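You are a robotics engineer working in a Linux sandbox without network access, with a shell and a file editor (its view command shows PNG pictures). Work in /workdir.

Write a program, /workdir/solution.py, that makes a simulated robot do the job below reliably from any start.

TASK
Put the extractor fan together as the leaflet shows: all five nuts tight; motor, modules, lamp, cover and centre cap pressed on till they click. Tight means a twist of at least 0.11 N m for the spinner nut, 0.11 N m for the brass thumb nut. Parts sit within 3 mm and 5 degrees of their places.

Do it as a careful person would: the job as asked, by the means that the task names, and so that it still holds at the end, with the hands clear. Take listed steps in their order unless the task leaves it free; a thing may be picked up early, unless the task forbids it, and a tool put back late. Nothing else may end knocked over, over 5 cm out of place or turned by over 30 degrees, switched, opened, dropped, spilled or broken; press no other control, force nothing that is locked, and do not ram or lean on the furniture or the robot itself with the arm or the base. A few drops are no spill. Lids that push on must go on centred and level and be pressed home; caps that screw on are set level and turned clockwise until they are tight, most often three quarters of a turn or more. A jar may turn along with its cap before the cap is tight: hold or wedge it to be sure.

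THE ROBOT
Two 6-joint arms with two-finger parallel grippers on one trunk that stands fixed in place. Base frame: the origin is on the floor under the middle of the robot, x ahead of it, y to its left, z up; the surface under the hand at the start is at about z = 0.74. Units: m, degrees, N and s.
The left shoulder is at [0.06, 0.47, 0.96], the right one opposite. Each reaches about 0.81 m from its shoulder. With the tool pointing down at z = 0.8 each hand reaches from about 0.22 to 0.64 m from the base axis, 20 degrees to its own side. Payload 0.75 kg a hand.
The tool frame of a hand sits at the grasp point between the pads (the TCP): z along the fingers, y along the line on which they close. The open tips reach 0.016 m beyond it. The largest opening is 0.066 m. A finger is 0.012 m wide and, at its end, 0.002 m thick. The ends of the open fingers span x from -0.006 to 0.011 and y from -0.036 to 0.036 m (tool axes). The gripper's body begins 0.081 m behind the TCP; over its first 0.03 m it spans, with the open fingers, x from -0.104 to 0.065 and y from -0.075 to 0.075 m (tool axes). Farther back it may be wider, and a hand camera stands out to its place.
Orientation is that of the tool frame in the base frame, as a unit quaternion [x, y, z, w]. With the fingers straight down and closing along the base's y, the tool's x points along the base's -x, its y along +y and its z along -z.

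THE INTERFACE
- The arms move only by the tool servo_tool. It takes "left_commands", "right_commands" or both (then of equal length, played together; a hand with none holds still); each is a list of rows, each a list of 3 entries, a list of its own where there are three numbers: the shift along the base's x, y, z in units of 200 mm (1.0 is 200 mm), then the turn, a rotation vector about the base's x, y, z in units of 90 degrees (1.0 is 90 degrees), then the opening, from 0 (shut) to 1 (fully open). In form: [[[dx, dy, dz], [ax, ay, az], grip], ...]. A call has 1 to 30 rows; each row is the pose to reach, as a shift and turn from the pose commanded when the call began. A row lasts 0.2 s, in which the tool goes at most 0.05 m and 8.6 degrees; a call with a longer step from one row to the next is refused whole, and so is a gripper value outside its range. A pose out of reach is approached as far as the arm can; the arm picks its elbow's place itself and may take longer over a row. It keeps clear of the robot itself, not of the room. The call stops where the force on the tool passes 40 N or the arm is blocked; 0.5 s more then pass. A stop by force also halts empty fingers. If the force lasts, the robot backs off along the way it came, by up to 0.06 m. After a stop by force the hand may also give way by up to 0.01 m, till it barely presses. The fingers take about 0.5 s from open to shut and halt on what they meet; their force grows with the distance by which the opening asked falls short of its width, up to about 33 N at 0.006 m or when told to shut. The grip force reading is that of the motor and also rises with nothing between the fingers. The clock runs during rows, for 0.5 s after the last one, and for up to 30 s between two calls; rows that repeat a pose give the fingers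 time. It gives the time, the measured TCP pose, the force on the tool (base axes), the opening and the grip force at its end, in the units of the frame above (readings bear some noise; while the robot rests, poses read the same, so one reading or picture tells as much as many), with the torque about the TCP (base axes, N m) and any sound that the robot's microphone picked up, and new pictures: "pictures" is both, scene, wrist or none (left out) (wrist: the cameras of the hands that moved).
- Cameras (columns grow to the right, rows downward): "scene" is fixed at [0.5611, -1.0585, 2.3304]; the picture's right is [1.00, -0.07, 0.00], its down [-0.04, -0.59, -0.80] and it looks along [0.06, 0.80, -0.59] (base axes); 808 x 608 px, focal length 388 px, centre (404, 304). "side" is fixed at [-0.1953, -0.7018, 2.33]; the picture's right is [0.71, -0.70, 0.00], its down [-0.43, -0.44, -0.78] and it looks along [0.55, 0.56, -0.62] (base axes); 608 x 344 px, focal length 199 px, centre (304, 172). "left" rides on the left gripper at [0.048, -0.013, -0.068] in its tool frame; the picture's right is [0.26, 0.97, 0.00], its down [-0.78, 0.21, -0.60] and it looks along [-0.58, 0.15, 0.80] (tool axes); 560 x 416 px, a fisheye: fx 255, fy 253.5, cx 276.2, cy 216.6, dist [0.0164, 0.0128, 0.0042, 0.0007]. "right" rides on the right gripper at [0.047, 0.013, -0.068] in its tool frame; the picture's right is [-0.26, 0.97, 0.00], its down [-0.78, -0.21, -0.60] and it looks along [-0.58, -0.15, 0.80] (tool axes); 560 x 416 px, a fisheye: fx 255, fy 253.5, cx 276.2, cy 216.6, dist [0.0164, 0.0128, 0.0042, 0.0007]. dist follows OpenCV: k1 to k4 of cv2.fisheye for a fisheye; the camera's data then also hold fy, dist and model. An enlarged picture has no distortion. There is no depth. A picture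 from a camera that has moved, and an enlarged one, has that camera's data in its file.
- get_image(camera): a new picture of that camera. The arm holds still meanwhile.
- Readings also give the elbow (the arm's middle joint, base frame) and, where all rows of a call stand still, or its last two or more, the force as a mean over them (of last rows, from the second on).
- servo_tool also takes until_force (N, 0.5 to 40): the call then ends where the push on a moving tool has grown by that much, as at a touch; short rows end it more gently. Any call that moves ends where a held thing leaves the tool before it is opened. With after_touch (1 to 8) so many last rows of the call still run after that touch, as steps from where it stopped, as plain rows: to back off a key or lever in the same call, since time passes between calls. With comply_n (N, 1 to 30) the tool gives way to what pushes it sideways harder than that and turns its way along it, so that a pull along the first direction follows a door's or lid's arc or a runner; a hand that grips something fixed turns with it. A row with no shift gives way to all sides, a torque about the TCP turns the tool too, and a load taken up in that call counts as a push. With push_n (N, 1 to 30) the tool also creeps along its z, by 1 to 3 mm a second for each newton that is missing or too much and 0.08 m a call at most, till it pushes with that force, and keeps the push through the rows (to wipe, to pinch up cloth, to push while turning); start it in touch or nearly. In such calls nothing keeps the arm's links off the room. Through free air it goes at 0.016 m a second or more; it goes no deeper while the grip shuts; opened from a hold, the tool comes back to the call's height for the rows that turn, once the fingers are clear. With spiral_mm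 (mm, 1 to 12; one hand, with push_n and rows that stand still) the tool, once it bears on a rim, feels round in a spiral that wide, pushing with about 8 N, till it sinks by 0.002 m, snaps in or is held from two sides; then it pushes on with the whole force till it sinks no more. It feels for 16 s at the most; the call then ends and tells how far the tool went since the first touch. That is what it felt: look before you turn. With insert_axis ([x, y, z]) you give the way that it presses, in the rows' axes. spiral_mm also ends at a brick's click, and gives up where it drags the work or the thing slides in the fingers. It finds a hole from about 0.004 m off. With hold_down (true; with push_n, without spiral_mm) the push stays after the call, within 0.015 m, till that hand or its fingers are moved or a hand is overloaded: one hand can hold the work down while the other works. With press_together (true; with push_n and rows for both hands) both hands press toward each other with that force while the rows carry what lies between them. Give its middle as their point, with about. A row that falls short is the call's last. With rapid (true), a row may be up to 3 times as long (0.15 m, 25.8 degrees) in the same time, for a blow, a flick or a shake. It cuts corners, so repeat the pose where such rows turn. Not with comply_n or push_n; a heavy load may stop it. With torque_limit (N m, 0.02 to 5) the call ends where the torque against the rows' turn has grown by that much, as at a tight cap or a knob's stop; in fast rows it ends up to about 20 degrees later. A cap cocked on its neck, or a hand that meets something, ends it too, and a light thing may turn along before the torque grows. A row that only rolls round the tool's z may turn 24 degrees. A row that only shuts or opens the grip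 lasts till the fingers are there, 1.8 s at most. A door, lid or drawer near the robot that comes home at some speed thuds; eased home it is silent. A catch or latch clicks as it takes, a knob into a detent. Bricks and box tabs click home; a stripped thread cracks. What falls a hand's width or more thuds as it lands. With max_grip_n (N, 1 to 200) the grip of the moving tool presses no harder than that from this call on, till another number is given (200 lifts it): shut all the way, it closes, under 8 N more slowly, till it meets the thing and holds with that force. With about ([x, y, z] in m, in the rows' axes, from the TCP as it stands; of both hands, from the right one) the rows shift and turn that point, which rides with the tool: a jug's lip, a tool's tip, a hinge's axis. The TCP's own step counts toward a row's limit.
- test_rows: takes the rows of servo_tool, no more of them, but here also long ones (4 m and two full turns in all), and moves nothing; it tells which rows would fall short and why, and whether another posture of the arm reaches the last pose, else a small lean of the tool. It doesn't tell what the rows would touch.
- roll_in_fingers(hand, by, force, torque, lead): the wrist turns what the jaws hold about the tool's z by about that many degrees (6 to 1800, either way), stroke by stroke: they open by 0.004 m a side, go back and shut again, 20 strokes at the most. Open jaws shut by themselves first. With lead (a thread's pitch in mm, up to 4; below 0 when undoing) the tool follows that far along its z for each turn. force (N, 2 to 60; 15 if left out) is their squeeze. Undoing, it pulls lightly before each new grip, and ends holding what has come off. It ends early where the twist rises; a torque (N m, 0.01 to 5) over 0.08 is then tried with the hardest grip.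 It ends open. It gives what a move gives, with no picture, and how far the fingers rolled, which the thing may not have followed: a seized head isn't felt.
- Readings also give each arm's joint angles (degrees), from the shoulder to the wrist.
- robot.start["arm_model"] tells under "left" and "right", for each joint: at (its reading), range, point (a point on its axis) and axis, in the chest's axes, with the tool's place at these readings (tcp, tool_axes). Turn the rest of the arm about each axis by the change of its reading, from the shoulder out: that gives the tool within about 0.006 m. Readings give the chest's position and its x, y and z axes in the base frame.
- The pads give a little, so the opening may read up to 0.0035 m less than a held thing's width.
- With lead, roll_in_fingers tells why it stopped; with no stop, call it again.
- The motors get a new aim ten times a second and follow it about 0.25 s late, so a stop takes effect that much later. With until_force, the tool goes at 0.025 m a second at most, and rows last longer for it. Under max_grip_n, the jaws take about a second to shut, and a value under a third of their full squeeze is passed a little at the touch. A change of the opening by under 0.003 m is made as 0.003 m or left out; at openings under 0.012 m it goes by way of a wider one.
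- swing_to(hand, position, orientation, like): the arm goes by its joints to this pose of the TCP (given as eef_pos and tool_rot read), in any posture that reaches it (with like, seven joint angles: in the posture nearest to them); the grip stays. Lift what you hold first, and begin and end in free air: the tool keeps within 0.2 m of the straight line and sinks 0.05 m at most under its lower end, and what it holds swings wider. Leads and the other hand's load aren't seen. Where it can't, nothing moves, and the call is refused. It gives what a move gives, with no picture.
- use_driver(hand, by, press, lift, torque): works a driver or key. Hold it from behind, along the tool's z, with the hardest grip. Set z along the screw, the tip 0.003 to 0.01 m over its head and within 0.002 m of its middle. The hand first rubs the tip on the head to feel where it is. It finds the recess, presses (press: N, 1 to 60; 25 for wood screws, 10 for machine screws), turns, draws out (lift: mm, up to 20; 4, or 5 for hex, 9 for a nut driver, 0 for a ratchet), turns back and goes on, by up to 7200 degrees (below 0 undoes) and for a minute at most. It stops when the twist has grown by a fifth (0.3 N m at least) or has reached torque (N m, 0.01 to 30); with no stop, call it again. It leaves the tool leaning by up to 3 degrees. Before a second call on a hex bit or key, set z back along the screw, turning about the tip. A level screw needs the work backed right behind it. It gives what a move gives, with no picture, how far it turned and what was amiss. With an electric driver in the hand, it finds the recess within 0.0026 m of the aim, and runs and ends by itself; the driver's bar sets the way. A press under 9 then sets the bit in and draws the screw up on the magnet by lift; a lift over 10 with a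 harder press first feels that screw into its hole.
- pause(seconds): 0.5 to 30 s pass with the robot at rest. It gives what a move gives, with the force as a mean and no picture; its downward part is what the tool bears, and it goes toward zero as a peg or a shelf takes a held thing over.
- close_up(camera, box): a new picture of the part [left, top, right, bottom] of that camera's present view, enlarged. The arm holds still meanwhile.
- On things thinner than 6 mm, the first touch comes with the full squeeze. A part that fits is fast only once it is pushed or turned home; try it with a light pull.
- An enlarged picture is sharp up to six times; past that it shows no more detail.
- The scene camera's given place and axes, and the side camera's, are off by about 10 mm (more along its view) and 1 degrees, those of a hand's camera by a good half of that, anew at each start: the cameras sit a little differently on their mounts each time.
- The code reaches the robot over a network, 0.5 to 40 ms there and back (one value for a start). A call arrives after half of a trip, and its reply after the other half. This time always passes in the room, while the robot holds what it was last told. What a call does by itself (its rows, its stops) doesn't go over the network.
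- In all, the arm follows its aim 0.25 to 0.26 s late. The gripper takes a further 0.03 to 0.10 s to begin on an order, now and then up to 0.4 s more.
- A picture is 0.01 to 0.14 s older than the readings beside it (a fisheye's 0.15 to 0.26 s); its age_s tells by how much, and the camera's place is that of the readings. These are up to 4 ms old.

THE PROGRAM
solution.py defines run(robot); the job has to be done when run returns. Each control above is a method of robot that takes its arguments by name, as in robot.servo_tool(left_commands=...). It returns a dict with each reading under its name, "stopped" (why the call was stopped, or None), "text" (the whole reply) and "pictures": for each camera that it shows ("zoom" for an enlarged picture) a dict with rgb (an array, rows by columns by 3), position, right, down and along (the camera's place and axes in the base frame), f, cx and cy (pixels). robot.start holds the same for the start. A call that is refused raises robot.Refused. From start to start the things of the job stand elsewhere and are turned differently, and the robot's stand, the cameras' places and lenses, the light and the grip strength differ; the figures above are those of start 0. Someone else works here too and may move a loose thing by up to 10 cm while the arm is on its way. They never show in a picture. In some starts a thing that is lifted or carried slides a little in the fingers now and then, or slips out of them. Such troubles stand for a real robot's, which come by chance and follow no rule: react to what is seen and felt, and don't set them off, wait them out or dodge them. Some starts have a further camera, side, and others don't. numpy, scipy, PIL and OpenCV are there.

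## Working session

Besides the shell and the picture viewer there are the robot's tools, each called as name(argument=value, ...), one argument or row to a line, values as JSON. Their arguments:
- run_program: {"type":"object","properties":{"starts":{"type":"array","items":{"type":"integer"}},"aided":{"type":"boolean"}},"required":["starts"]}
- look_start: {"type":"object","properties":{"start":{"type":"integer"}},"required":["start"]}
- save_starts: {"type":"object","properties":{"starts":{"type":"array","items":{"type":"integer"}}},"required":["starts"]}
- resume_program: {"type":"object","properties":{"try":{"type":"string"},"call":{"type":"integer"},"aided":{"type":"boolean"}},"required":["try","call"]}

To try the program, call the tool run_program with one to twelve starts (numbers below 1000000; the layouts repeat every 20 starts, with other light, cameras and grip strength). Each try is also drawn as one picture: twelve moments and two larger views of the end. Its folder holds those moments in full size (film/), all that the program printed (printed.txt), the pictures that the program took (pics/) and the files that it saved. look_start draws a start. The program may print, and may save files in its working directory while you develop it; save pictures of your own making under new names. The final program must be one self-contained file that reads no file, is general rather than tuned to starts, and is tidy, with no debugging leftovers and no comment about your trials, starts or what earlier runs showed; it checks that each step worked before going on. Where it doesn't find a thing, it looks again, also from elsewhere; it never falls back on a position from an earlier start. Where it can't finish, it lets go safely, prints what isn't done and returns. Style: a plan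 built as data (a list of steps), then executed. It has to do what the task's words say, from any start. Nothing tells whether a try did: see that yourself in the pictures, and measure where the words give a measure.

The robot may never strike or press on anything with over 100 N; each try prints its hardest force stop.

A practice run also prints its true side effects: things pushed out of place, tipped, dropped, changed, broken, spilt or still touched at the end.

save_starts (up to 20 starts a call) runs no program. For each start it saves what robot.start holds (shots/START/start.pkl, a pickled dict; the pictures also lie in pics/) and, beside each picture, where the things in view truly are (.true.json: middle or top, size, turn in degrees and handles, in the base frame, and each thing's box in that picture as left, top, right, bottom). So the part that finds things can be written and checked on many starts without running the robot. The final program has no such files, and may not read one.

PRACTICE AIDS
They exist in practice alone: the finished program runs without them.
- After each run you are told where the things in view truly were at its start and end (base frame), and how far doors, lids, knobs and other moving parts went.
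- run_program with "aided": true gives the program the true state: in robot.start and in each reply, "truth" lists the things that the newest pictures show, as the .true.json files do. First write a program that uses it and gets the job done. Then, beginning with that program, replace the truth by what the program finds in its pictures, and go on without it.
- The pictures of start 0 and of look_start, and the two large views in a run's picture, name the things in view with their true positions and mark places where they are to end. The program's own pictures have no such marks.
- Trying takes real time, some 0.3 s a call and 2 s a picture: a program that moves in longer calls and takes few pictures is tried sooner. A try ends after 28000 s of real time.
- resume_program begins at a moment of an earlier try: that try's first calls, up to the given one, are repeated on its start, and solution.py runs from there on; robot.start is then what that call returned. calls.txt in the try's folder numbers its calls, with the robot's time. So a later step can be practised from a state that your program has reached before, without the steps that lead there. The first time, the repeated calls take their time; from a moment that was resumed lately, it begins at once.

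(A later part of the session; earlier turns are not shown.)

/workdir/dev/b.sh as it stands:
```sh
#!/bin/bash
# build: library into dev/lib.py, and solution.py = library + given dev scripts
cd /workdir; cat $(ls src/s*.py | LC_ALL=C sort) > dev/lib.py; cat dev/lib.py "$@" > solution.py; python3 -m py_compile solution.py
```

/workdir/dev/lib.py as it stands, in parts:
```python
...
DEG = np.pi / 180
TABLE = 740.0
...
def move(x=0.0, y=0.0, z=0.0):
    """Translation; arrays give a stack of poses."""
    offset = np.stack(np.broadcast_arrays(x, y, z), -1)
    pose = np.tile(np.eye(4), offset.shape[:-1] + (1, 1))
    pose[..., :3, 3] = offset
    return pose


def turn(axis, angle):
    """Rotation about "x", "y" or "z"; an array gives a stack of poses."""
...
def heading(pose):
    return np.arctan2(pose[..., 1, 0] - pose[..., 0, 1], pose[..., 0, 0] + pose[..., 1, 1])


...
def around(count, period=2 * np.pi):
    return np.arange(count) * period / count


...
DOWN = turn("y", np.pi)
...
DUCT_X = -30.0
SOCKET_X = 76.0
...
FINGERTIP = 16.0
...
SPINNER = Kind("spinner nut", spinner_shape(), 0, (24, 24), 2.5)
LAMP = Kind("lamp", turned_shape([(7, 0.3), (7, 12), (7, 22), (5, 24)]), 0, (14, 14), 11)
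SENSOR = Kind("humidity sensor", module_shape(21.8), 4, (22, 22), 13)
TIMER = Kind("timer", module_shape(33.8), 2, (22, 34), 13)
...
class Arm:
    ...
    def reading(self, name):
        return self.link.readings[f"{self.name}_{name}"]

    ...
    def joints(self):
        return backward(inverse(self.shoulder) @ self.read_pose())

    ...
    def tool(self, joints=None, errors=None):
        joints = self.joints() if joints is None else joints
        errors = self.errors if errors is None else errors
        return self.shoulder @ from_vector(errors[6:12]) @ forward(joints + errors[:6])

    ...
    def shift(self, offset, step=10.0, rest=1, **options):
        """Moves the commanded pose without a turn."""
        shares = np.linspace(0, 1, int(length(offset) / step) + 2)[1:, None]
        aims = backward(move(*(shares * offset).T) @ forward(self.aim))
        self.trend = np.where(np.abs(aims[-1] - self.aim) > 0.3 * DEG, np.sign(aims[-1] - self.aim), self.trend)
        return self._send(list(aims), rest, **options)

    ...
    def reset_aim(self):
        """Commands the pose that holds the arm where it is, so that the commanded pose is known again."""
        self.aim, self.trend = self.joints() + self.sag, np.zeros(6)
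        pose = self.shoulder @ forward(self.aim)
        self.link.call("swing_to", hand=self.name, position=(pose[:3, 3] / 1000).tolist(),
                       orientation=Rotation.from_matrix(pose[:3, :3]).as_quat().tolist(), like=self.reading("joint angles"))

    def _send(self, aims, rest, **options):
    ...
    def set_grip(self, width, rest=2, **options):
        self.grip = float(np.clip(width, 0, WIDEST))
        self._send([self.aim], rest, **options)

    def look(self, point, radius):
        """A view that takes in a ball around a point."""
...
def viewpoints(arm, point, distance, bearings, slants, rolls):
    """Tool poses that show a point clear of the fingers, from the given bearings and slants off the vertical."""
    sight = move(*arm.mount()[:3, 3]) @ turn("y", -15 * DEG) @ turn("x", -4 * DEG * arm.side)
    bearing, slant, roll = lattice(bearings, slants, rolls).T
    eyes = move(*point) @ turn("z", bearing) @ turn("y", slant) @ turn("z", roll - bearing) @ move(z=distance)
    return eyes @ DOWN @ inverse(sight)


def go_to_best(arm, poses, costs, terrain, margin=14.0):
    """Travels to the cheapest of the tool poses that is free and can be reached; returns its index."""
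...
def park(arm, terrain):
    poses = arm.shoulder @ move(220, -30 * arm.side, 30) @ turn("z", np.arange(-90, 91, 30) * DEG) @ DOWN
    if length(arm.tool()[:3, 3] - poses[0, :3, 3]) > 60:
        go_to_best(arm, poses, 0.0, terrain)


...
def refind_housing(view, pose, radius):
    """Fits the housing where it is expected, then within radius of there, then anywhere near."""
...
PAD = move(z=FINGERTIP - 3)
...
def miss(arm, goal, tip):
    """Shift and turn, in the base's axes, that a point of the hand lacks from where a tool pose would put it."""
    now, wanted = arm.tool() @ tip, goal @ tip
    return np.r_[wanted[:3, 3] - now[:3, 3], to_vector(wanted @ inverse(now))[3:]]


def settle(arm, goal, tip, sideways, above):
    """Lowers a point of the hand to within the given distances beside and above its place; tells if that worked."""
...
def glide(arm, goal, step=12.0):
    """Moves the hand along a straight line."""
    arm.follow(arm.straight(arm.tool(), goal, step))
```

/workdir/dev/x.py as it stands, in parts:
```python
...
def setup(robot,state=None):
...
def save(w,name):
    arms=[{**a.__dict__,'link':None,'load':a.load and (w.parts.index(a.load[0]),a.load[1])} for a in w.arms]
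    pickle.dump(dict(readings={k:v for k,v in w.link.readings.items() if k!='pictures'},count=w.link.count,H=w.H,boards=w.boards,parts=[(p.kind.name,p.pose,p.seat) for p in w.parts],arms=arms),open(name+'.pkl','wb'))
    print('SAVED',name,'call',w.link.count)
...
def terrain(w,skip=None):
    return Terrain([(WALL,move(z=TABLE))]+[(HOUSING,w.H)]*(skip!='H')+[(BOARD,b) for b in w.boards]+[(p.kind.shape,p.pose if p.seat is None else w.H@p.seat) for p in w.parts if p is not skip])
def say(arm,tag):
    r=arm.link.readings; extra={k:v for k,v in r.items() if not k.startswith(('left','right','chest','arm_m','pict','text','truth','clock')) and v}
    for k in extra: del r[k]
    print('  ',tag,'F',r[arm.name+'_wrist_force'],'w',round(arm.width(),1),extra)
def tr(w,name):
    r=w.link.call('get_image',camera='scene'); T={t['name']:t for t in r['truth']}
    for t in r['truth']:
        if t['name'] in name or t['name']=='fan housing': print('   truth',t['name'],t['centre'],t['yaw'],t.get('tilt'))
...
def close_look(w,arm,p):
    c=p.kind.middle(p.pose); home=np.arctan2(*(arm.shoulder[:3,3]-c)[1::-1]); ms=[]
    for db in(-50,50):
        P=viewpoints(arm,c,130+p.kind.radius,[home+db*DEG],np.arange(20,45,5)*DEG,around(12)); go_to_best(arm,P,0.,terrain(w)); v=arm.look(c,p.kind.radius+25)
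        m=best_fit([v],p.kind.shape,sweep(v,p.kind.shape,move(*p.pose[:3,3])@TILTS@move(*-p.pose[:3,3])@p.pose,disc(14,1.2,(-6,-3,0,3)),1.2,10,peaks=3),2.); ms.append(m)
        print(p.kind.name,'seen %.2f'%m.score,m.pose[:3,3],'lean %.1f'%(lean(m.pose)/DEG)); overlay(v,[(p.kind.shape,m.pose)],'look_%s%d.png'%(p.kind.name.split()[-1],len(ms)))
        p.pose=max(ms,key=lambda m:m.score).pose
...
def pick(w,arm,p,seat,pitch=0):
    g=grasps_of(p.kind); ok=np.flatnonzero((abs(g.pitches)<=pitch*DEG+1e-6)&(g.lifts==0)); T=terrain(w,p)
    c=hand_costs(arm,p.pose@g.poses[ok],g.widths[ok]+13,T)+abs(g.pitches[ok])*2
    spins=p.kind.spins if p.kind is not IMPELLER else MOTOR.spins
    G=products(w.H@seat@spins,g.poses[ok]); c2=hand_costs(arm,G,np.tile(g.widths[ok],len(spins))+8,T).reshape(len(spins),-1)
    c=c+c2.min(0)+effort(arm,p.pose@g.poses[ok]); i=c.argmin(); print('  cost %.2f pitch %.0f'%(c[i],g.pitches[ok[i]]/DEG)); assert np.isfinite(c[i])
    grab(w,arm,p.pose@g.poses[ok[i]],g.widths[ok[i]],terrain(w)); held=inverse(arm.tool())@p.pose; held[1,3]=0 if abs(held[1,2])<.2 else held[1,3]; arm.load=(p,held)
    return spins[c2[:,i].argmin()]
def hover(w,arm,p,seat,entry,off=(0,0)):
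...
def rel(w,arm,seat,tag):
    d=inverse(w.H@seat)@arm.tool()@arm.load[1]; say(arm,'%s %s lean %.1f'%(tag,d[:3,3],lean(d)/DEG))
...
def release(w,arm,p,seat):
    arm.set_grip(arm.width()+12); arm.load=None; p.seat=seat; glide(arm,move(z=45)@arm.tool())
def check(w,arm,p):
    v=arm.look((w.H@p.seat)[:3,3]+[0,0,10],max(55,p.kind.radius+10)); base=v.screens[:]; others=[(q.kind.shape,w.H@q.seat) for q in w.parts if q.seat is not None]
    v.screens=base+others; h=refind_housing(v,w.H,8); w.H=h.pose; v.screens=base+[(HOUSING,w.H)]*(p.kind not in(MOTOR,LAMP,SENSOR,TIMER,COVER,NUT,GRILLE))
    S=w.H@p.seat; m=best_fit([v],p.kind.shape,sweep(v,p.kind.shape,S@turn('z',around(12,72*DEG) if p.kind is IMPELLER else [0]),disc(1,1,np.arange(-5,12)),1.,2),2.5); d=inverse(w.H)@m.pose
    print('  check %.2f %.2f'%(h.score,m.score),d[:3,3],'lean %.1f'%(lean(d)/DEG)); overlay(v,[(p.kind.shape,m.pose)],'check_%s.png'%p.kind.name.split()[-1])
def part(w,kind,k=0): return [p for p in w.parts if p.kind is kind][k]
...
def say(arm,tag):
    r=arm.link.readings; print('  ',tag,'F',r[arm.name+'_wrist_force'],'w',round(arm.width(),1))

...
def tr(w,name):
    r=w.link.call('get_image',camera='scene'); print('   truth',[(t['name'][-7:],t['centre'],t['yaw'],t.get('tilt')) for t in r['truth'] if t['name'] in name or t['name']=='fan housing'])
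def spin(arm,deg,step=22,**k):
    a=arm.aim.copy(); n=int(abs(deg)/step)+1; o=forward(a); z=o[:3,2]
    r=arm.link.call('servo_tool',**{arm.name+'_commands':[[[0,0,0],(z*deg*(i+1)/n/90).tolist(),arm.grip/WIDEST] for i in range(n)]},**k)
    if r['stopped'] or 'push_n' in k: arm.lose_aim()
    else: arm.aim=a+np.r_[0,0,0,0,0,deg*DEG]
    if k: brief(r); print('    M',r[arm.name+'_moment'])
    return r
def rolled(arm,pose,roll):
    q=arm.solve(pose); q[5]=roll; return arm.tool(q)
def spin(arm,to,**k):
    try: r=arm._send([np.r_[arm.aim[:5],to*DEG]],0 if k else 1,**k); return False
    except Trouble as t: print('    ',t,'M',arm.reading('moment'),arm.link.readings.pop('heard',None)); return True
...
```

```bash
cd /workdir; cat dev/h.py dev/x.py dev/e8.py dev/e10.py dev/e12.py
```

```text
# ---- dev harness
import pickle, time, sys
np.set_printoptions(precision=2, suppress=True, linewidth=200)
FR=[]; VIEWS=[]
_look0=Arm.look
def _look1(s,point,radius):
    v=_look0(s,point,radius); VIEWS.append(dict(n=s.link.count,arm=s.name,joints=s.joints(),pose=v.pose,tool=s.tool(),width=s.width(),point=point,f=v.focal,centre=v.centre,truth=s.link.readings.get('truth'))); return v
Arm.look=_look1
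_call0=Link.call
def _call1(s,name,**k):
    s.count=getattr(s,'count',0)+1; return _call0(s,name,**k)
Link.call=_call1
def dump(**k): pickle.dump(dict(FR=FR,VIEWS=VIEWS,**k),open('log.pkl','wb'))
def overlay(view,items,name):
    im=cv2.resize(view.rgb,None,fx=2,fy=2,interpolation=cv2.INTER_CUBIC)
    for shape,pose in items:
        for p in (view.edges(shape,pose)[1]+.5)*2-.5: cv2.circle(im,tuple(int(c) for c in np.rint(p*16)),16,(255,0,255),-1,cv2.LINE_AA,4)
    if name: cv2.imwrite(name,im[...,::-1])
    return im
# ---- experiment helpers (start 0)
import json
NAMES={'fan motor':MOTOR,'impeller':IMPELLER,'spinner nut':SPINNER,'pilot lamp':LAMP,'humidity sensor':SENSOR,'timer module':TIMER,'terminal cover':COVER,'fan grille':GRILLE,'brass thumb nut':NUT,'brass centre cap':CAP}
class W: pass
KINDS={k.name:k for k in NAMES.values()}
def setup(robot,state=None):
    w=W(); w.link=Link(robot)
    if state:
        D=pickle.load(open('/workdir/runs/'+state+'.pkl','rb')); w.link.readings={**D['readings'],**w.link.readings}; w.link.count=D['count']
        w.H,w.boards=D['H'],D['boards']; w.parts=[Part(KINDS[k],p,s) for k,p,s in D['parts']]; w.arms=[]
        for d in D['arms']:
            a=Arm.__new__(Arm); a.__dict__.update(d); a.__dict__.setdefault('sag',Arm.SAG.copy()); a.__dict__.setdefault('trend',np.zeros(6)); a.link=w.link; a.load=a.load and (w.parts[a.load[0]],a.load[1]); w.arms.append(a)
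        return w
    w.arms=[Arm(w.link,n) for n in('left','right')]; S=pickle.load(open('/workdir/runs/011_start0/log.pkl','rb'))['S']
    for a in w.arms: a.errors=S[a.name][0]
    w.H=S['left'][1]; w.parts=[]; w.boards=[]; w.off=move(*w.H[:2,3])@turn('z',-.5*DEG)@move(-442,27)
    return w
def save(w,name):
    arms=[{**a.__dict__,'link':None,'load':a.load and (w.parts.index(a.load[0]),a.load[1])} for a in w.arms]
    pickle.dump(dict(readings={k:v for k,v in w.link.readings.items() if k!='pictures'},count=w.link.count,H=w.H,boards=w.boards,parts=[(p.kind.name,p.pose,p.seat) for p in w.parts],arms=arms),open(name+'.pkl','wb'))
    print('SAVED',name,'call',w.link.count)
WALL=Shape(4.0); WALL.block(np.r_[lattice([630,820],[-160,270],[0]),lattice([722,728],[-160,270],[265])])
def terrain(w,skip=None):
    return Terrain([(WALL,move(z=TABLE))]+[(HOUSING,w.H)]*(skip!='H')+[(BOARD,b) for b in w.boards]+[(p.kind.shape,p.pose if p.seat is None else w.H@p.seat) for p in w.parts if p is not skip])
def say(arm,tag):
    r=arm.link.readings; extra={k:v for k,v in r.items() if not k.startswith(('left','right','chest','arm_m','pict','text','truth','clock')) and v}
    for k in extra: del r[k]
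    print('  ',tag,'F',r[arm.name+'_wrist_force'],'w',round(arm.width(),1),extra)
def tr(w,name):
    r=w.link.call('get_image',camera='scene'); T={t['name']:t for t in r['truth']}
    for t in r['truth']:
        if t['name'] in name or t['name']=='fan housing': print('   truth',t['name'],t['centre'],t['yaw'],t.get('tilt'))
TILTS=np.array([np.eye(4)]+[turn('z',a)@turn('x',t*DEG)@turn('z',-a) for a in around(8) for t in(12,25)])
def close_look(w,arm,p):
    c=p.kind.middle(p.pose); home=np.arctan2(*(arm.shoulder[:3,3]-c)[1::-1]); ms=[]
    for db in(-50,50):
        P=viewpoints(arm,c,130+p.kind.radius,[home+db*DEG],np.arange(20,45,5)*DEG,around(12)); go_to_best(arm,P,0.,terrain(w)); v=arm.look(c,p.kind.radius+25)
        m=best_fit([v],p.kind.shape,sweep(v,p.kind.shape,move(*p.pose[:3,3])@TILTS@move(*-p.pose[:3,3])@p.pose,disc(14,1.2,(-6,-3,0,3)),1.2,10,peaks=3),2.); ms.append(m)
        print(p.kind.name,'seen %.2f'%m.score,m.pose[:3,3],'lean %.1f'%(lean(m.pose)/DEG)); overlay(v,[(p.kind.shape,m.pose)],'look_%s%d.png'%(p.kind.name.split()[-1],len(ms)))
        p.pose=max(ms,key=lambda m:m.score).pose
def grab(w,arm,goal,width,T):
    arm.grip=min(WIDEST,width+13); travel(arm,goal@move(z=-STANDOFF),T); glide(arm,goal@move(z=-9)); settle(arm,goal,PAD,1.2,1.2); e=miss(arm,goal,PAD)
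    arm.set_grip(0,rest=4); say(arm,'grip miss %s'%e[:3])
def pick(w,arm,p,seat,pitch=0):
    g=grasps_of(p.kind); ok=np.flatnonzero((abs(g.pitches)<=pitch*DEG+1e-6)&(g.lifts==0)); T=terrain(w,p)
    c=hand_costs(arm,p.pose@g.poses[ok],g.widths[ok]+13,T)+abs(g.pitches[ok])*2
    spins=p.kind.spins if p.kind is not IMPELLER else MOTOR.spins
    G=products(w.H@seat@spins,g.poses[ok]); c2=hand_costs(arm,G,np.tile(g.widths[ok],len(spins))+8,T).reshape(len(spins),-1)
    c=c+c2.min(0)+effort(arm,p.pose@g.poses[ok]); i=c.argmin(); print('  cost %.2f pitch %.0f'%(c[i],g.pitches[ok[i]]/DEG)); assert np.isfinite(c[i])
    grab(w,arm,p.pose@g.poses[ok[i]],g.widths[ok[i]],terrain(w)); held=inverse(arm.tool())@p.pose; held[1,3]=0 if abs(held[1,2])<.2 else held[1,3]; arm.load=(p,held)
    return spins[c2[:,i].argmin()]
def hover(w,arm,p,seat,entry,off=(0,0)):
    held=arm.load[1]; T=terrain(w,p); travel(arm,move(z=entry+22)@w.H@seat@inverse(held),T)
    t=arm.tool(); v=arm.look((t@held)[:3,3]+[0,0,0],max(55,p.kind.radius+15))
    prior=(t@held,[2,2,2,.05,.05,.05]); m=best_fit([v],p.kind.shape,sweep(v,p.kind.shape,[t@held],lattice(*[spread(-4,4,.8)]*3),.8,8,peaks=8,screened=True)+[t@held],1.5,prior)
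    v.screens+=[(p.kind.shape,m.pose)]+[(q.kind.shape,w.H@q.seat) for q in w.parts if q.seat is not None]
    h=refind_housing(v,w.H,8); d=to_vector(inverse(w.H)@h.pose); dh=to_vector(inverse(held)@inverse(t)@m.pose)
    print('  hover part %.2f'%m.score,dh[:3],dh[3:]/DEG,'housing %.2f'%h.score,d[:3],d[3:]/DEG); v.screens=v.screens[:1]
    overlay(v,[(p.kind.shape,m.pose),(HOUSING,h.pose)],'hover_%s.png'%p.kind.name.split()[-1])
    held=inverse(t)@m.pose; arm.load=(p,held); w.H=h.pose; S=w.H@seat
    if p.kind.symmetry in(0,5): S=S@turn('z',heading(inverse(S)@m.pose))
    goal=move(*off)@S@inverse(held); 
    for k in range(3):
        if settle(arm,move(z=entry+.5)@goal,held,.5,3.): break
        rel(w,arm,seat,'again'); glide(arm,move(z=entry+30)@goal); glide(arm,move(z=entry+16)@goal,5)
    rel(w,arm,seat,'aligned'); return goal
def rel(w,arm,seat,tag):
    d=inverse(w.H@seat)@arm.tool()@arm.load[1]; say(arm,'%s %s lean %.1f'%(tag,d[:3,3],lean(d)/DEG))
def still(arm,n=3,**k):
    r=arm.link.call('servo_tool',**{arm.name+'_commands':[[[0,0,0],[0,0,0],arm.grip/WIDEST]]*n},**k); return r
def release(w,arm,p,seat):
    arm.set_grip(arm.width()+12); arm.load=None; p.seat=seat; glide(arm,move(z=45)@arm.tool())
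def check(w,arm,p):
    v=arm.look((w.H@p.seat)[:3,3]+[0,0,10],max(55,p.kind.radius+10)); base=v.screens[:]; others=[(q.kind.shape,w.H@q.seat) for q in w.parts if q.seat is not None]
    v.screens=base+others; h=refind_housing(v,w.H,8); w.H=h.pose; v.screens=base+[(HOUSING,w.H)]*(p.kind not in(MOTOR,LAMP,SENSOR,TIMER,COVER,NUT,GRILLE))
    S=w.H@p.seat; m=best_fit([v],p.kind.shape,sweep(v,p.kind.shape,S@turn('z',around(12,72*DEG) if p.kind is IMPELLER else [0]),disc(1,1,np.arange(-5,12)),1.,2),2.5); d=inverse(w.H)@m.pose
    print('  check %.2f %.2f'%(h.score,m.score),d[:3,3],'lean %.1f'%(lean(d)/DEG)); overlay(v,[(p.kind.shape,m.pose)],'check_%s.png'%p.kind.name.split()[-1])
def part(w,kind,k=0): return [p for p in w.parts if p.kind is kind][k]
def brief(r): print('    reply',round(r['clock'],1),[l for l in r['text'].split('\n') if not l.startswith(('left_','right_','chest','clock','left joints','right joints','stops so'))])
def push(w,arm,seat,**k):
    r=still(arm,3,**k); brief(r); arm.lose_aim(); rel(w,arm,seat,'pushed'); return r
def say(arm,tag):
    r=arm.link.readings; print('  ',tag,'F',r[arm.name+'_wrist_force'],'w',round(arm.width(),1))

def inhand(w,arm,seat,name):
    p,held=arm.load; t=arm.tool(); v=arm.look((t@held)[:3,3],max(55,p.kind.radius+15))
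    m=best_fit([v],p.kind.shape,sweep(v,p.kind.shape,[t@held],lattice(*[spread(-4,4,.8)]*3),.8,8,peaks=8,screened=True)+[t@held],1.5,(t@held,[2,2,2,.05,.05,.05]))
    v.screens+=[(p.kind.shape,m.pose)]+[(q.kind.shape,w.H@q.seat) for q in w.parts if q.seat is not None]; h=refind_housing(v,w.H,8); d=inverse(h.pose@seat)@m.pose
    print('   seen %.2f %.2f'%(m.score,h.score),d[:3,3],'lean %.1f'%(lean(d)/DEG),'H',to_vector(inverse(w.H)@h.pose)[:3]); v.screens=v.screens[:1]; overlay(v,[(p.kind.shape,m.pose),(HOUSING,h.pose)],name+'.png')
def roll(w,arm,**k):
    r=w.link.call('roll_in_fingers',hand=arm.name,**k); brief(r); arm.lose_aim(); arm.grip=arm.width(); return r
def tr(w,name):
    r=w.link.call('get_image',camera='scene'); print('   truth',[(t['name'][-7:],t['centre'],t['yaw'],t.get('tilt')) for t in r['truth'] if t['name'] in name or t['name']=='fan housing'])
def spin(arm,deg,step=22,**k):
    a=arm.aim.copy(); n=int(abs(deg)/step)+1; o=forward(a); z=o[:3,2]
    r=arm.link.call('servo_tool',**{arm.name+'_commands':[[[0,0,0],(z*deg*(i+1)/n/90).tolist(),arm.grip/WIDEST] for i in range(n)]},**k)
    if r['stopped'] or 'push_n' in k: arm.lose_aim()
    else: arm.aim=a+np.r_[0,0,0,0,0,deg*DEG]
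    if k: brief(r); print('    M',r[arm.name+'_moment'])
    return r
def rolled(arm,pose,roll):
    q=arm.solve(pose); q[5]=roll; return arm.tool(q)
def spin(arm,to,**k):
    try: r=arm._send([np.r_[arm.aim[:5],to*DEG]],0 if k else 1,**k); return False
    except Trouble as t: print('    ',t,'M',arm.reading('moment'),arm.link.readings.pop('heard',None)); return True
def centre(arm,goal,tip,tries=4):
    for k in range(tries):
        e=miss(arm,goal,tip)
        if length(e[:2])<.9 and abs(e[2])<1.2: break
        q=arm.solve(move(*e[:3])@arm.tool()) if k else arm.solve(rolled(arm,goal,arm.joints()[5])); arm.follow([q],1)
    return k,miss(arm,goal,tip)[:3]
def run(robot):
    link=Link(robot); arms=[Arm(link,n) for n in('left','right')]
    wall=Shape(4.0); wall.box((590,800),(-300,400),(0,270))
    low=Shape(4.0); low.box((230,600),(-650,650),(0,80))
    terrain=Terrain([(wall,move(z=TABLE)),(low,move(z=TABLE))]); H=None; S={}
    try:
      park(arms[1],terrain)
      for arm in arms:
        t0=time.process_time()
        centre=np.array([440,0,770.]) if H is None else H[:3,3]+[0,0,30]
        home=np.arctan2(*(arm.shoulder[:3,3]-centre)[1::-1])
        P=viewpoints(arm,centre,400,[home],np.arange(10,40,5)*DEG,around(24))
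        go_to_best(arm,P,lean(P),terrain)
        fs=[]
        for w,reach in((24,16),(66,5)):
            m=sight_fingers(arm,w,reach); print('finger',m and round(m.score,2),end=' ')
            if m: fs.append(m); calibrate(arm,fs,[])
        print(arm.errors[12:15],arm.errors[15:]/DEG)
        v=arm.look(centre,230); m=search_housing(v,centre,130) if H is None else refind_housing(v,H,50)
        print('housing',round(m.score,2),m.pose[:3,3],round(heading(m.pose)/DEG,1),round(lean(m.pose)/DEG,1),'cpu',round(time.process_time()-t0,1)); overlay(v,[(HOUSING,m.pose)],arm.name+'.png')
        hs=[(arm.joints(),in_camera(v,m))]; tie=H
        H,mis=calibrate(arm,fs,hs,tie)
        for dist,bear,slant,roll in ((260,0,25,0),(230,50,35,-50),(230,-50,35,60),(200,0,12,100),(300,0,45,-20),(220,0,15,-100)):
            centre=H[:3,3]+[0,0,30]; home=np.arctan2(*(arm.shoulder[:3,3]-centre)[1::-1])
            db,ds,dr=np.arange(-30,31,15),np.arange(-10,21,5),np.arange(-45,46,15)
            P=viewpoints(arm,centre,dist,home+(bear+db)*DEG,(slant+ds)*DEG,home+np.pi+(roll+dr)*DEG)
            go_to_best(arm,P,np.square(lattice(db,ds,dr)/[30,15,40]).sum(1),terrain)
            v=arm.look(centre,135); m=refind_housing(v,H,25); d=to_vector(inverse(H)@m.pose)
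            print(' view %.2f'%m.score,d[:3],d[3:]/DEG)
            if m.score>HOUSING_SEEN: hs.append((arm.joints(),in_camera(v,m))); H,mis=calibrate(arm,fs,hs,tie)
        print(arm.name,'mis',mis,H[:3,3],round(heading(H)/DEG,1),arm.errors[:6]/DEG,arm.errors[6:9],'cpu',round(time.process_time()-t0,1)); S[arm.name]=(arm.errors,H,fs,hs)
        for x,y in ((440,110),(440,290),(440,470),(330,290)):
            c=np.array([x,y*arm.side,750.]); home=np.arctan2(*(arm.shoulder[:3,3]-c)[1::-1])
            P=viewpoints(arm,c,330,[home],np.arange(5,40,5)*DEG,home+np.pi+np.array([-90,90])*DEG)
            go_to_best(arm,P,np.repeat(np.arange(7)*.15,2),terrain); arm.look(c,240)
        park(arm,terrain)
    finally: dump(S={k:v[:2] for k,v in S.items()})
def run(robot):
    w=setup(robot); L,R=w.arms; seen=set()
    for f in('scene','side','left','right'):
      J=json.load(open('/workdir/shots/0/pics/000_%s.true.json'%f))
      for t in J if isinstance(J,list) else J['things']:
        key=(t['name'],tuple(t['centre']))
        if key in seen: continue
        seen.add(key); P=w.off@move(*1000*np.array(t['centre']))@turn('z',t['yaw']*DEG)
        if t['name'] in NAMES: k=NAMES[t['name']]; w.parts.append(Part(k,P@move(z=-k.height/2)))
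        elif 'board' in t['name']: P[2,3]=TABLE; w.boards.append(P)
    print(len(w.parts),len(w.boards)); T=terrain(w); park(L,T); park(R,T)
    G=move(21.65,0,49)@products(turn('z',np.array([90,-90])*DEG),turn('y',np.array([-20,-10,0,10,20])*DEG))@DOWN@inverse(PAD)
    goal=move(345,0,TABLE)@turn('z',-62*DEG)@move(30,0); c=hand_costs(R,w.H@G,20,Terrain([]))+hand_costs(R,goal@G,20,Terrain([]))+lean(DOWN@G); G=G[c.argmin()]
    grab(w,R,w.H@G,7,T); glide(R,move(z=20)@R.tool()); R.follow(np.linspace(R.joints(),R.solve(move(z=20)@goal@G),16)); glide(R,move(z=-2)@goal@G,5); R.set_grip(22); glide(R,move(z=50)@R.tool()); R.set_grip(66)
    v=R.look(goal[:3,3],110); m=refind_housing(v,goal,15); w.H=m.pose; print('H %.2f'%m.score,w.H[:3,3],heading(w.H)/DEG); park(R,terrain(w))
    p=part(w,MOTOR); seat=move(DUCT_X,0,10); close_look(w,L,p); seat=seat@pick(w,L,p,seat); goal=hover(w,L,p,seat,9.7); save(w,'motor_hover')
    r=still(L,3,push_n=25,spiral_mm=4); print(r['text']); rel(w,L,seat,'pushed'); tr(w,['fan motor'])
def run(robot):
    w=setup(robot,'022_start0/imp_in'); L,R=w.arms; N=['spinner nut','impeller','fan motor']
    for a in w.arms: a.sag=Arm.SAG.copy(); a.reset_aim()
    p=part(w,SPINNER); seat=move(DUCT_X,0,61); close_look(w,L,p); pick(w,L,p,seat); seat=seat@turn('z',heading(inverse(w.H@seat)@rolled(L,w.H@seat@inverse(L.load[1]),-155*DEG)@L.load[1]))
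    goal=hover(w,L,p,seat,6); save(w,'sp_hover'); held=L.load[1]
    for k in range(3): L.shift(np.array([0,0,-1.5])); rel(w,L,seat,'down')
    for k in range(9):
        if spin(L,155,torque_limit=.08): break
        at=L.tool(); rel(w,L,seat,'rolled'); tr(w,N)
        L.grip=32; L._send([L.joints()+L.sag],1); L.trend*=0; spin(L,-155); print('    centre',centre(L,at,PAD)); L.set_grip(0); L.shift(np.array([0,0,-5.]))
    rel(w,L,seat,'snug'); tr(w,N); save(w,'sp_snug')
```

```bash
cd /workdir; ls runs | tail -5; tail -30 runs/033_start0/printed.txt | cut -c1-250; ls runs/033_start0; tail -5 runs/033_start0/calls.txt | cut -c1-300
```

```text
029_start0
030_start0
031_start0
032_start0
033_start0
   aligned [-0.05 -0.44  6.77] lean 0.5 F [-1.7, 1.6, 4.8] w 23.0
SAVED sp_hover call 86
   down [0.25 0.   5.38] lean 0.5 F [1.6, -2.1, 7.0] w 23.0
   down [0.09 0.17 5.36] lean 0.4 F [-0.5, 0.8, 8.7] w 23.0
   down [0.14 0.28 5.35] lean 0.3 F [3.7, -6.7, 11.1] w 23.0
   rolled [0.66 1.21 4.04] lean 0.7 F [4.1, -3.6, 9.6] w 23.0
   truth [('housing', [0.37, -0.019, 0.779], -58.0, 0), ('mpeller', [0.356, 0.008, 0.789], 56.0, 0), ('n motor', [0.354, 0.007, 0.778], 48.0, 0), ('ner nut', [0.354, 0.007, 0.815], -87.0, 0)]
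    centre (3, array([-1.68, -0.47, -1.49]))
   rolled [-0.44  0.93  4.9 ] lean 1.2 F [3.5, -5.9, 0.2] w 22.1
   truth [('housing', [0.371, -0.018, 0.78], -58.0, 0), ('mpeller', [0.356, 0.009, 0.789], 56.0, 0), ('n motor', [0.355, 0.007, 0.778], 48.0, 0), ('ner nut', [0.355, 0.007, 0.814], -35.0, 0)]
    centre (2, array([ 0.72, -0.43,  0.88]))
   rolled [-0.39  1.94  2.51] lean 1.3 F [-11.5, 18.4, 4.3] w 22.7
   truth [('housing', [0.372, -0.019, 0.779], -59.0, 0), ('mpeller', [0.357, 0.008, 0.789], 55.0, 0), ('n motor', [0.356, 0.006, 0.778], 47.0, 0), ('ner nut', [0.356, 0.006, 0.813], 14.0, 0)]
    centre (0, array([-0.43,  0.09, -0.29]))
   rolled [-0.63  3.81  1.95] lean 1.8 F [-4.6, 7.4, 0.0] w 22.7
   truth [('housing', [0.372, -0.02, 0.779], -60.0, 0), ('mpeller', [0.359, 0.007, 0.789], 55.0, 0), ('n motor', [0.357, 0.005, 0.778], 46.0, 0), ('ner nut', [0.357, 0.005, 0.813], 67.0, 0)]
    centre (1, array([-0.31,  0.82, -0.59]))
   rolled [-1.96  4.98  1.7 ] lean 2.4 F [1.2, -2.7, -0.4] w 22.4
   truth [('housing', [0.373, -0.02, 0.779], -60.0, 0), ('mpeller', [0.359, 0.007, 0.789], 55.0, 0), ('n motor', [0.358, 0.006, 0.778], 46.0, 0), ('ner nut', [0.358, 0.006, 0.812], 115.0, 0)]
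    centre (0, array([-0.32,  0.28, -0.09]))
   rolled [-2.59  7.66  1.02] lean 3.1 F [-0.4, 0.0, 0.3] w 23.0
   truth [('housing', [0.375, -0.022, 0.779], -61.0, 0), ('mpeller', [0.362, 0.006, 0.789], 53.0, 0), ('n motor', [0.36, 0.005, 0.778], 45.0, 0), ('ner nut', [0.36, 0.005, 0.811], 167.0, 0)]
    centre (3, array([-1.55,  0.97, -1.96]))
   rolled [-4.85 12.24  1.04] lean 3.8 F [-3.3, 6.9, 2.3] w 22.4
   truth [('housing', [0.378, -0.023, 0.78], -62.0, 0), ('mpeller', [0.365, 0.004, 0.789], 52.0, 0), ('n motor', [0.364, 0.003, 0.778], 43.0, 0), ('ner nut', [0.364, 0.003, 0.81], -141.0, 0)]
    centre (1, array([ 0.29,  0.07, -0.6 ]))
     the left hand stopped: stopped in row 3 (left hand): the torque grew by the amount asked; the commanded pose is now the measured one M [0.06, 0.02, -0.04] snap
   snug [-4.02 11.71  0.92] lean 3.0 F [-1.1, 2.2, -1.0] w 22.7
   truth [('housing', [0.379, -0.023, 0.779], -62.0, 0), ('mpeller', [0.366, 0.005, 0.789], 52.0, 0), ('n motor', [0.365, 0.003, 0.778], 43.0, 0), ('ner nut', [0.365, 0.003, 0.81], -139.0, 0)]
SAVED sp_snug call 145
calls.txt
film
film.png
hover_nut.png
look_nut1.png
look_nut2.png
pics
printed.txt
solution.py
sp_hover.pkl
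sp_snug.pkl
141 253.2 s servo_tool
142 254.5 s servo_tool
143 255.4 s servo_tool
144 256.4 s servo_tool
145 256.4 s get_image
```

```bash
cd /workdir; cat > dev/e13.py <<'EOF'
def run(robot):
    w=setup(robot,'033_start0/sp_snug'); L,R=w.arms; N=['spinner nut']; p,held=L.load; seat=move(DUCT_X,0,61)
    L.reset_aim(); L.set_grip(34); spin(L,-100); L.load=None
    v=L.look((w.H@seat)[:3,3],70); v.screens+=[(q.kind.shape,w.H@q.seat) for q in w.parts if q.seat is not None]; h=refind_housing(v,w.H,20); w.H=h.pose; print('H',h.score,w.H[:3,3])
    goal=w.H@seat@move(z=4+FINGERTIP)@DOWN
    glide(L,rolled(L,move(z=20)@goal,-100*DEG)); goal=rolled(L,goal,-100*DEG); glide(L,move(z=6)@goal,6); print(settle(L,goal,PAD,1,1.5),miss(L,goal,PAD)); L.set_grip(0); say(L,'shut'); print(L.reading('moment')); tr(w,N)
    for k in range(3): L.shift(np.array([0,0,-3.5])); say(L,'down'); print(miss(L,goal,PAD)[:3],L.reading('moment'))
    save(w,'sp_push')
    for k in range(10):
        L._send([L.aim+np.r_[0,0,0,0,0,4*DEG]],1); print(k,L.joints()[5]/DEG,L.aim[5]/DEG,L.reading('moment'),L.link.readings.pop('heard',None),miss(L,goal,PAD)[:3]); tr(w,N)
        if abs(L.reading('moment')[2])>.3: break
EOF
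dev/b.sh dev/h.py dev/x.py dev/e13.py
```

```text
(no output)
```

resume_program(
  try="033_start0",
  call=145,
  aided=true,
)

```text
start 0: the program ran to its end; ended at 280 s after 32 calls; force stops 0; side effects: xf spinner is still touched; picture: runs/034_start0/film.png
truly, at the start (base frame, m): fan housing middle [0.442, -0.027, 0.779], turned -2.0 degrees; impeller middle [0.349, 0.444, 0.761], turned 164.0 degrees; fan grille middle [0.486, 0.338, 0.761], turned 177.0 degrees; fan motor middle [0.321, 0.216, 0.78], turned -125.0 degrees; spinner nut middle [0.534, 0.189, 0.758], turned 126.0 degrees; timer module middle [0.4, -0.192, 0.764], turned 178.0 degrees; humidity sensor middle [0.322, -0.421, 0.764], turned -19.0 degrees; pilot lamp middle [0.528, -0.367, 0.761], turned 161.0 degrees; terminal cover middle [0.381, -0.351, 0.767], turned -99.0 degrees; brass thumb nut middle [0.354, 0.291, 0.755], turned 48.0 degrees; brass thumb nut middle [0.468, 0.169, 0.75], turned 173.0 degrees; brass thumb nut middle [0.531, -0.23, 0.755], turned 30.0 degrees; brass thumb nut middle [0.577, -0.34, 0.755], turned -90.0 degrees; brass centre cap middle [0.303, -0.175, 0.752], turned 33.0 degrees; fan fittings board middle [0.433, -0.327, 0.744], turned -93.0 degrees; fan parts board middle [0.435, 0.319, 0.744], turned -93.0 degrees
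truly, at the end (base frame, m): fan housing middle [0.379, -0.023, 0.779], turned -62.0 degrees; impeller middle [0.366, 0.005, 0.789], turned 44.0 degrees; fan grille middle [0.486, 0.338, 0.761], turned 177.0 degrees; fan motor middle [0.365, 0.004, 0.778], turned 36.0 degrees; spinner nut middle [0.365, 0.004, 0.81], turned -169.0 degrees; timer module middle [0.4, -0.192, 0.764], turned 178.0 degrees; humidity sensor middle [0.322, -0.421, 0.764], turned -19.0 degrees; pilot lamp middle [0.528, -0.367, 0.761], turned 161.0 degrees; terminal cover middle [0.381, -0.351, 0.767], turned -99.0 degrees; brass thumb nut middle [0.468, 0.169, 0.75], turned 173.0 degrees; brass thumb nut middle [0.531, -0.23, 0.755], turned 30.0 degrees; brass thumb nut middle [0.577, -0.34, 0.755], turned -90.0 degrees; brass centre cap middle [0.303, -0.175, 0.752], turned 33.0 degrees; fan fittings board middle [0.433, -0.327, 0.744], turned -93.0 degrees; fan parts board middle [0.435, 0.319, 0.744], turned -93.0 degrees; fan leaflet middle [0.732, 0.058, 0.873], turned -95.0 degrees
H 0.43014386400494237 [381.09  13.88 740.04]
True [-0.05 -0.32 -0.71 -0.   -0.   -0.  ]
   shut F [-1.2, 2.9, 5.2] w 22.1
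[0.11, 0.25, -0.01]
   truth [('housing', [0.379, -0.023, 0.779], -62.0, 0), ('ner nut', [0.365, 0.004, 0.81], -139.0, 0)]
   down F [-0.1, 3.6, 9.0] w 22.1
[-0.29 -0.12 -0.59] [0.24, 0.32, -0.01]
   down F [0.0, 1.2, 13.2] w 22.1
[-0.4   0.01 -0.48] [0.44, 0.38, -0.01]
   down F [0.7, 1.8, 17.0] w 22.1
[-0.5   0.11 -0.48] [0.47, 0.44, 0.02]
SAVED sp_push call 159
0 -96.59420432253047 -96.02318657824082 [0.2, -0.05, 0.12] None [-0.57  0.15 -0.39]
   truth [('housing', [0.379, -0.023, 0.779], -62.0, 0), ('ner nut', [0.365, 0.004, 0.81], -142.0, 0)]
1 -92.71774242858592 -92.02318657824082 [0.61, 0.44, 0.21] None [-0.56  0.17 -0.29]
   truth [('housing', [0.379, -0.023, 0.779], -62.0, 0), ('ner nut', [0.365, 0.004, 0.81], -146.0, 0)]
2 -88.6586587339714 -88.02318657824081 [-0.11, -0.1, 0.15] None [-0.44  0.04 -0.3 ]
   truth [('housing', [0.379, -0.023, 0.779], -62.0, 0), ('ner nut', [0.365, 0.004, 0.81], -150.0, 0)]
3 -84.99206141212008 -84.02318657824081 [0.61, 0.43, 0.25] None [-0.58  0.29 -0.17]
   truth [('housing', [0.379, -0.023, 0.779], -62.0, 0), ('ner nut', [0.365, 0.004, 0.81], -153.0, 0)]
4 -81.15243092981127 -80.02318657824081 [0.44, 0.3, 0.21] None [-0.26  0.05  0.11]
   truth [('housing', [0.379, -0.023, 0.779], -62.0, 0), ('ner nut', [0.365, 0.004, 0.81], -156.0, 0)]
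5 -77.26768847093406 -76.0231865782408 [0.36, 0.44, 0.27] None [-0.18  0.03  0.12]
   truth [('housing', [0.379, -0.023, 0.779], -62.0, 0), ('ner nut', [0.365, 0.004, 0.81], -160.0, 0)]
6 -73.06152805719822 -72.0231865782408 [0.63, 0.45, 0.26] None [-0.35  0.2   0.41]
   truth [('housing', [0.379, -0.023, 0.779], -62.0, 0), ('ner nut', [0.365, 0.004, 0.81], -163.0, 0)]
7 -69.2143362422139 -68.02318657824078 [0.39, 0.36, 0.27] None [-0.17  0.07  0.42]
   truth [('housing', [0.379, -0.023, 0.779], -62.0, 0), ('ner nut', [0.365, 0.004, 0.81], -167.0, 0)]
8 -65.29861746683856 -64.02318657824078 [0.53, 0.38, 0.34] None [-0.26  0.26  0.61]
   truth [('housing', [0.379, -0.023, 0.779], -62.0, 0), ('ner nut', [0.365, 0.004, 0.81], -169.0, 0)]
```

```bash
cd /workdir; cat >> dev/x.py <<'EOF'
def seek_housing(w,arm,dist=230):
    c=w.H[:3,3]+[0,0,30]; home=np.arctan2(*(arm.shoulder[:3,3]-c)[1::-1]); P=viewpoints(arm,c,dist,[home],np.arange(15,40,5)*DEG,around(12)); go_to_best(arm,P,0.,terrain(w))
    v=arm.look(c,140); v.screens+=[(q.kind.shape,w.H@q.seat) for q in w.parts if q.seat is not None]; h=refind_housing(v,w.H,20); w.H=h.pose; print('H %.2f'%h.score,w.H[:3,3],heading(w.H)/DEG)
def press(w,arm,seat,n=16,step=1.5):
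    for k in range(n):
        try: r=arm.shift(np.array([0,0,-step]))
        except Trouble as t: print('   ',t,arm.link.readings.pop('heard',None)); arm.reset_aim(); rel(w,arm,seat,'stop'); return
        h=arm.link.readings.pop('heard',None); rel(w,arm,seat,'down %s'%(h or ''))
        if h and 'snap' in h or arm.reading('wrist_force')[2]>33: return
EOF
cat > dev/e14.py <<'EOF'
def run(robot):
    w=setup(robot,'034_start0/sp_push'); L,R=w.arms; N=['spinner nut','fan motor']; p=part(w,SPINNER); seat=move(DUCT_X,0,61)
    try: L._send([L.aim+np.r_[0,0,0,0,0,4*k*DEG] for k in range(1,26)],0,torque_limit=.18)
    except Trouble as t: print(t,L.reading('moment'),L.joints()[5]/DEG)
    tr(w,N); L.reset_aim(); L.set_grip(36); glide(L,move(z=50)@L.tool()); p.seat=seat
    c=(w.H@seat)[:3,3]; w.H=move(c[0],c[1],TABLE)@turn('z',-62*DEG)@move(30,0); park(L,terrain(w)); seek_housing(w,R); save(w,'sp_done')
    for kind,y in((LAMP,-58),(SENSOR,-8),(TIMER,42)):
        p=part(w,kind); seat=move(SOCKET_X,y,10); close_look(w,R,p); seat=seat@pick(w,R,p,seat); goal=hover(w,R,p,seat,7.7); save(w,kind.name.split()[-1]+'_hover')
        press(w,R,seat); R.reset_aim(); release(w,R,p,seat); check(w,R,p)
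    tr(w,['pilot lamp','humidity sensor','timer module']); save(w,'mods')
EOF
dev/b.sh dev/h.py dev/x.py dev/e14.py
```

```text
(no output)
```

resume_program(
  try="034_start0",
  call=159,
  aided=true,
)

```text
start 0: the program ran to its end; ended at 467 s after 165 calls; force stops 0; side effects: none; picture: runs/035_start0/film.png
truly, at the start (base frame, m): fan housing middle [0.442, -0.027, 0.779], turned -2.0 degrees; impeller middle [0.349, 0.444, 0.761], turned 164.0 degrees; fan grille middle [0.486, 0.338, 0.761], turned 177.0 degrees; fan motor middle [0.321, 0.216, 0.78], turned -125.0 degrees; spinner nut middle [0.534, 0.189, 0.758], turned 126.0 degrees; timer module middle [0.4, -0.192, 0.764], turned 178.0 degrees; humidity sensor middle [0.322, -0.421, 0.764], turned -19.0 degrees; pilot lamp middle [0.528, -0.367, 0.761], turned 161.0 degrees; terminal cover middle [0.381, -0.351, 0.767], turned -99.0 degrees; brass thumb nut middle [0.354, 0.291, 0.755], turned 48.0 degrees; brass thumb nut middle [0.468, 0.169, 0.75], turned 173.0 degrees; brass thumb nut middle [0.531, -0.23, 0.755], turned 30.0 degrees; brass thumb nut middle [0.577, -0.34, 0.755], turned -90.0 degrees; brass centre cap middle [0.303, -0.175, 0.752], turned 33.0 degrees; fan fittings board middle [0.433, -0.327, 0.744], turned -93.0 degrees; fan parts board middle [0.435, 0.319, 0.744], turned -93.0 degrees
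truly, at the end (base frame, m): fan housing middle [0.379, -0.023, 0.779], turned -62.0 degrees; impeller middle [0.366, 0.005, 0.789], turned 51.0 degrees; fan grille middle [0.486, 0.338, 0.761], turned 177.0 degrees; fan motor middle [0.365, 0.004, 0.778], turned 43.0 degrees; spinner nut middle [0.365, 0.004, 0.81], turned -152.0 degrees; timer module middle [0.451, -0.07, 0.765], turned -62.0 degrees; humidity sensor middle [0.403, -0.096, 0.767], turned 28.0 degrees; pilot lamp middle [0.364, -0.117, 0.763], turned -3.0 degrees; terminal cover middle [0.381, -0.351, 0.767], turned -99.0 degrees; brass thumb nut middle [0.354, 0.291, 0.755], turned 48.0 degrees; brass thumb nut middle [0.468, 0.169, 0.75], turned 173.0 degrees; brass centre cap middle [0.303, -0.175, 0.752], turned 33.0 degrees; fan fittings board middle [0.433, -0.327, 0.744], turned -93.0 degrees; fan leaflet middle [0.732, 0.058, 0.873], turned -95.0 degrees; fan parts board middle [0.435, 0.319, 0.744], turned -93.0 degrees
.86 26.48] lean 0.8 F [-6.1, -7.0, 3.9] w 20.8
   down  [ 3.68  1.66 24.68] lean 0.8 F [-6.2, -7.2, 3.1] w 20.8
   down  [ 3.73  1.96 22.98] lean 0.8 F [-7.2, -7.3, 4.1] w 20.8
   down  [ 3.99  1.81 21.78] lean 0.8 F [-7.2, -7.9, 2.7] w 20.8
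   down  [ 5.07  2.03 21.54] lean 1.2 F [-3.7, -3.8, 4.9] w 20.8
   down  [ 4.85  2.01 19.56] lean 1.0 F [-4.1, -4.6, 3.9] w 20.8
   down  [ 5.25  2.14 19.14] lean 1.2 F [-1.9, -1.9, 2.8] w 20.8
   down  [ 5.07  2.22 17.05] lean 1.2 F [-1.3, -2.6, 3.6] w 20.8
   down  [ 5.51  2.42 15.84] lean 1.2 F [-0.8, -0.9, 3.8] w 20.8
   down  [ 5.15  2.15 14.35] lean 1.2 F [-1.0, -2.5, 3.6] w 20.8
   down  [ 5.52  2.56 13.34] lean 1.3 F [-0.4, -0.5, 4.6] w 20.8
   down  [ 5.84  2.67 12.93] lean 1.4 F [1.9, 2.6, 4.7] w 20.8
   down  [ 6.06  2.65 10.73] lean 1.4 F [0.8, 1.1, 4.3] w 20.8
   down  [6.06 2.85 9.35] lean 1.3 F [0.9, 0.2, 4.1] w 20.8
  check 0.57 0.22 [78.52 -8.4  10.96] lean 1.3
timer seen 0.70 [ 389.15 -195.31  748.95] lean 0.6
timer seen 0.70 [ 389.46 -195.85  749.07] lean 0.5
  cost 1.08 pitch 0
   grip miss [ 0.91  0.28 -0.28] F [-3.3, -1.1, 6.1] w 32.9
  hover part 0.73 [-0.07 -0.29 -0.29] [0.25 0.55 0.05] housing 0.61 [ 0.08 -0.51 -0.6 ] [-0.66 -0.02  0.04]
   aligned [-0.   -0.39  8.  ] lean 0.6 F [6.4, 8.9, 9.5] w 32.9
SAVED timer_hover call 304
   down  [-0.4  -0.07  7.59] lean 0.8 F [3.7, 3.5, 3.5] w 32.9
   down  [-0.4  -0.07  7.39] lean 0.8 F [4.6, 4.2, 5.6] w 32.9
   down  [-0.45  0.06  7.19] lean 0.8 F [3.5, 3.3, 4.1] w 32.9
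   down  [-0.47  0.12  6.88] lean 0.9 F [2.0, 2.5, 5.8] w 32.9
   down  [-0.56  0.16  6.48] lean 0.9 F [1.1, 0.4, 7.3] w 32.9
   down  [-0.57  0.15  5.87] lean 1.0 F [5.4, 3.9, 9.2] w 32.9
   down  [-0.57  0.15  5.67] lean 1.0 F [3.7, 2.9, 9.1] w 32.9
   down  [-0.65  0.2   5.47] lean 1.0 F [3.1, 2.5, 10.5] w 32.9
   down  [-0.74  0.47  5.17] lean 1.0 F [1.4, 0.5, 12.3] w 32.9
   down  [-0.74  0.47  4.97] lean 1.0 F [-0.1, -1.7, 13.5] w 32.9
   down  [-0.69  0.34  3.77] lean 1.0 F [-7.7, -8.1, 13.6] w 32.9
   down  [-0.73  0.47  3.37] lean 1.0 F [-8.6, -9.9, 16.3] w 32.9
   down  [-0.64  0.65  3.27] lean 1.0 F [-1.2, -1.7, 16.4] w 32.9
   down  [-0.69  0.78  3.05] lean 1.1 F [-4.5, -5.1, 18.0] w 32.9
   down snap [-0.49  0.91 -0.03] lean 1.0 F [-11.6, -12.0, 16.5] w 32.9
  check 0.63 0.58 [73.83 41.46 10.32] lean 4.3
   truth [('housing', [0.379, -0.023, 0.779], -62.0, 0), (' module', [0.451, -0.07, 0.765], -62.0, 1), (' sensor', [0.403, -0.096, 0.767], 28.0, 44)]
SAVED mods call 324
```

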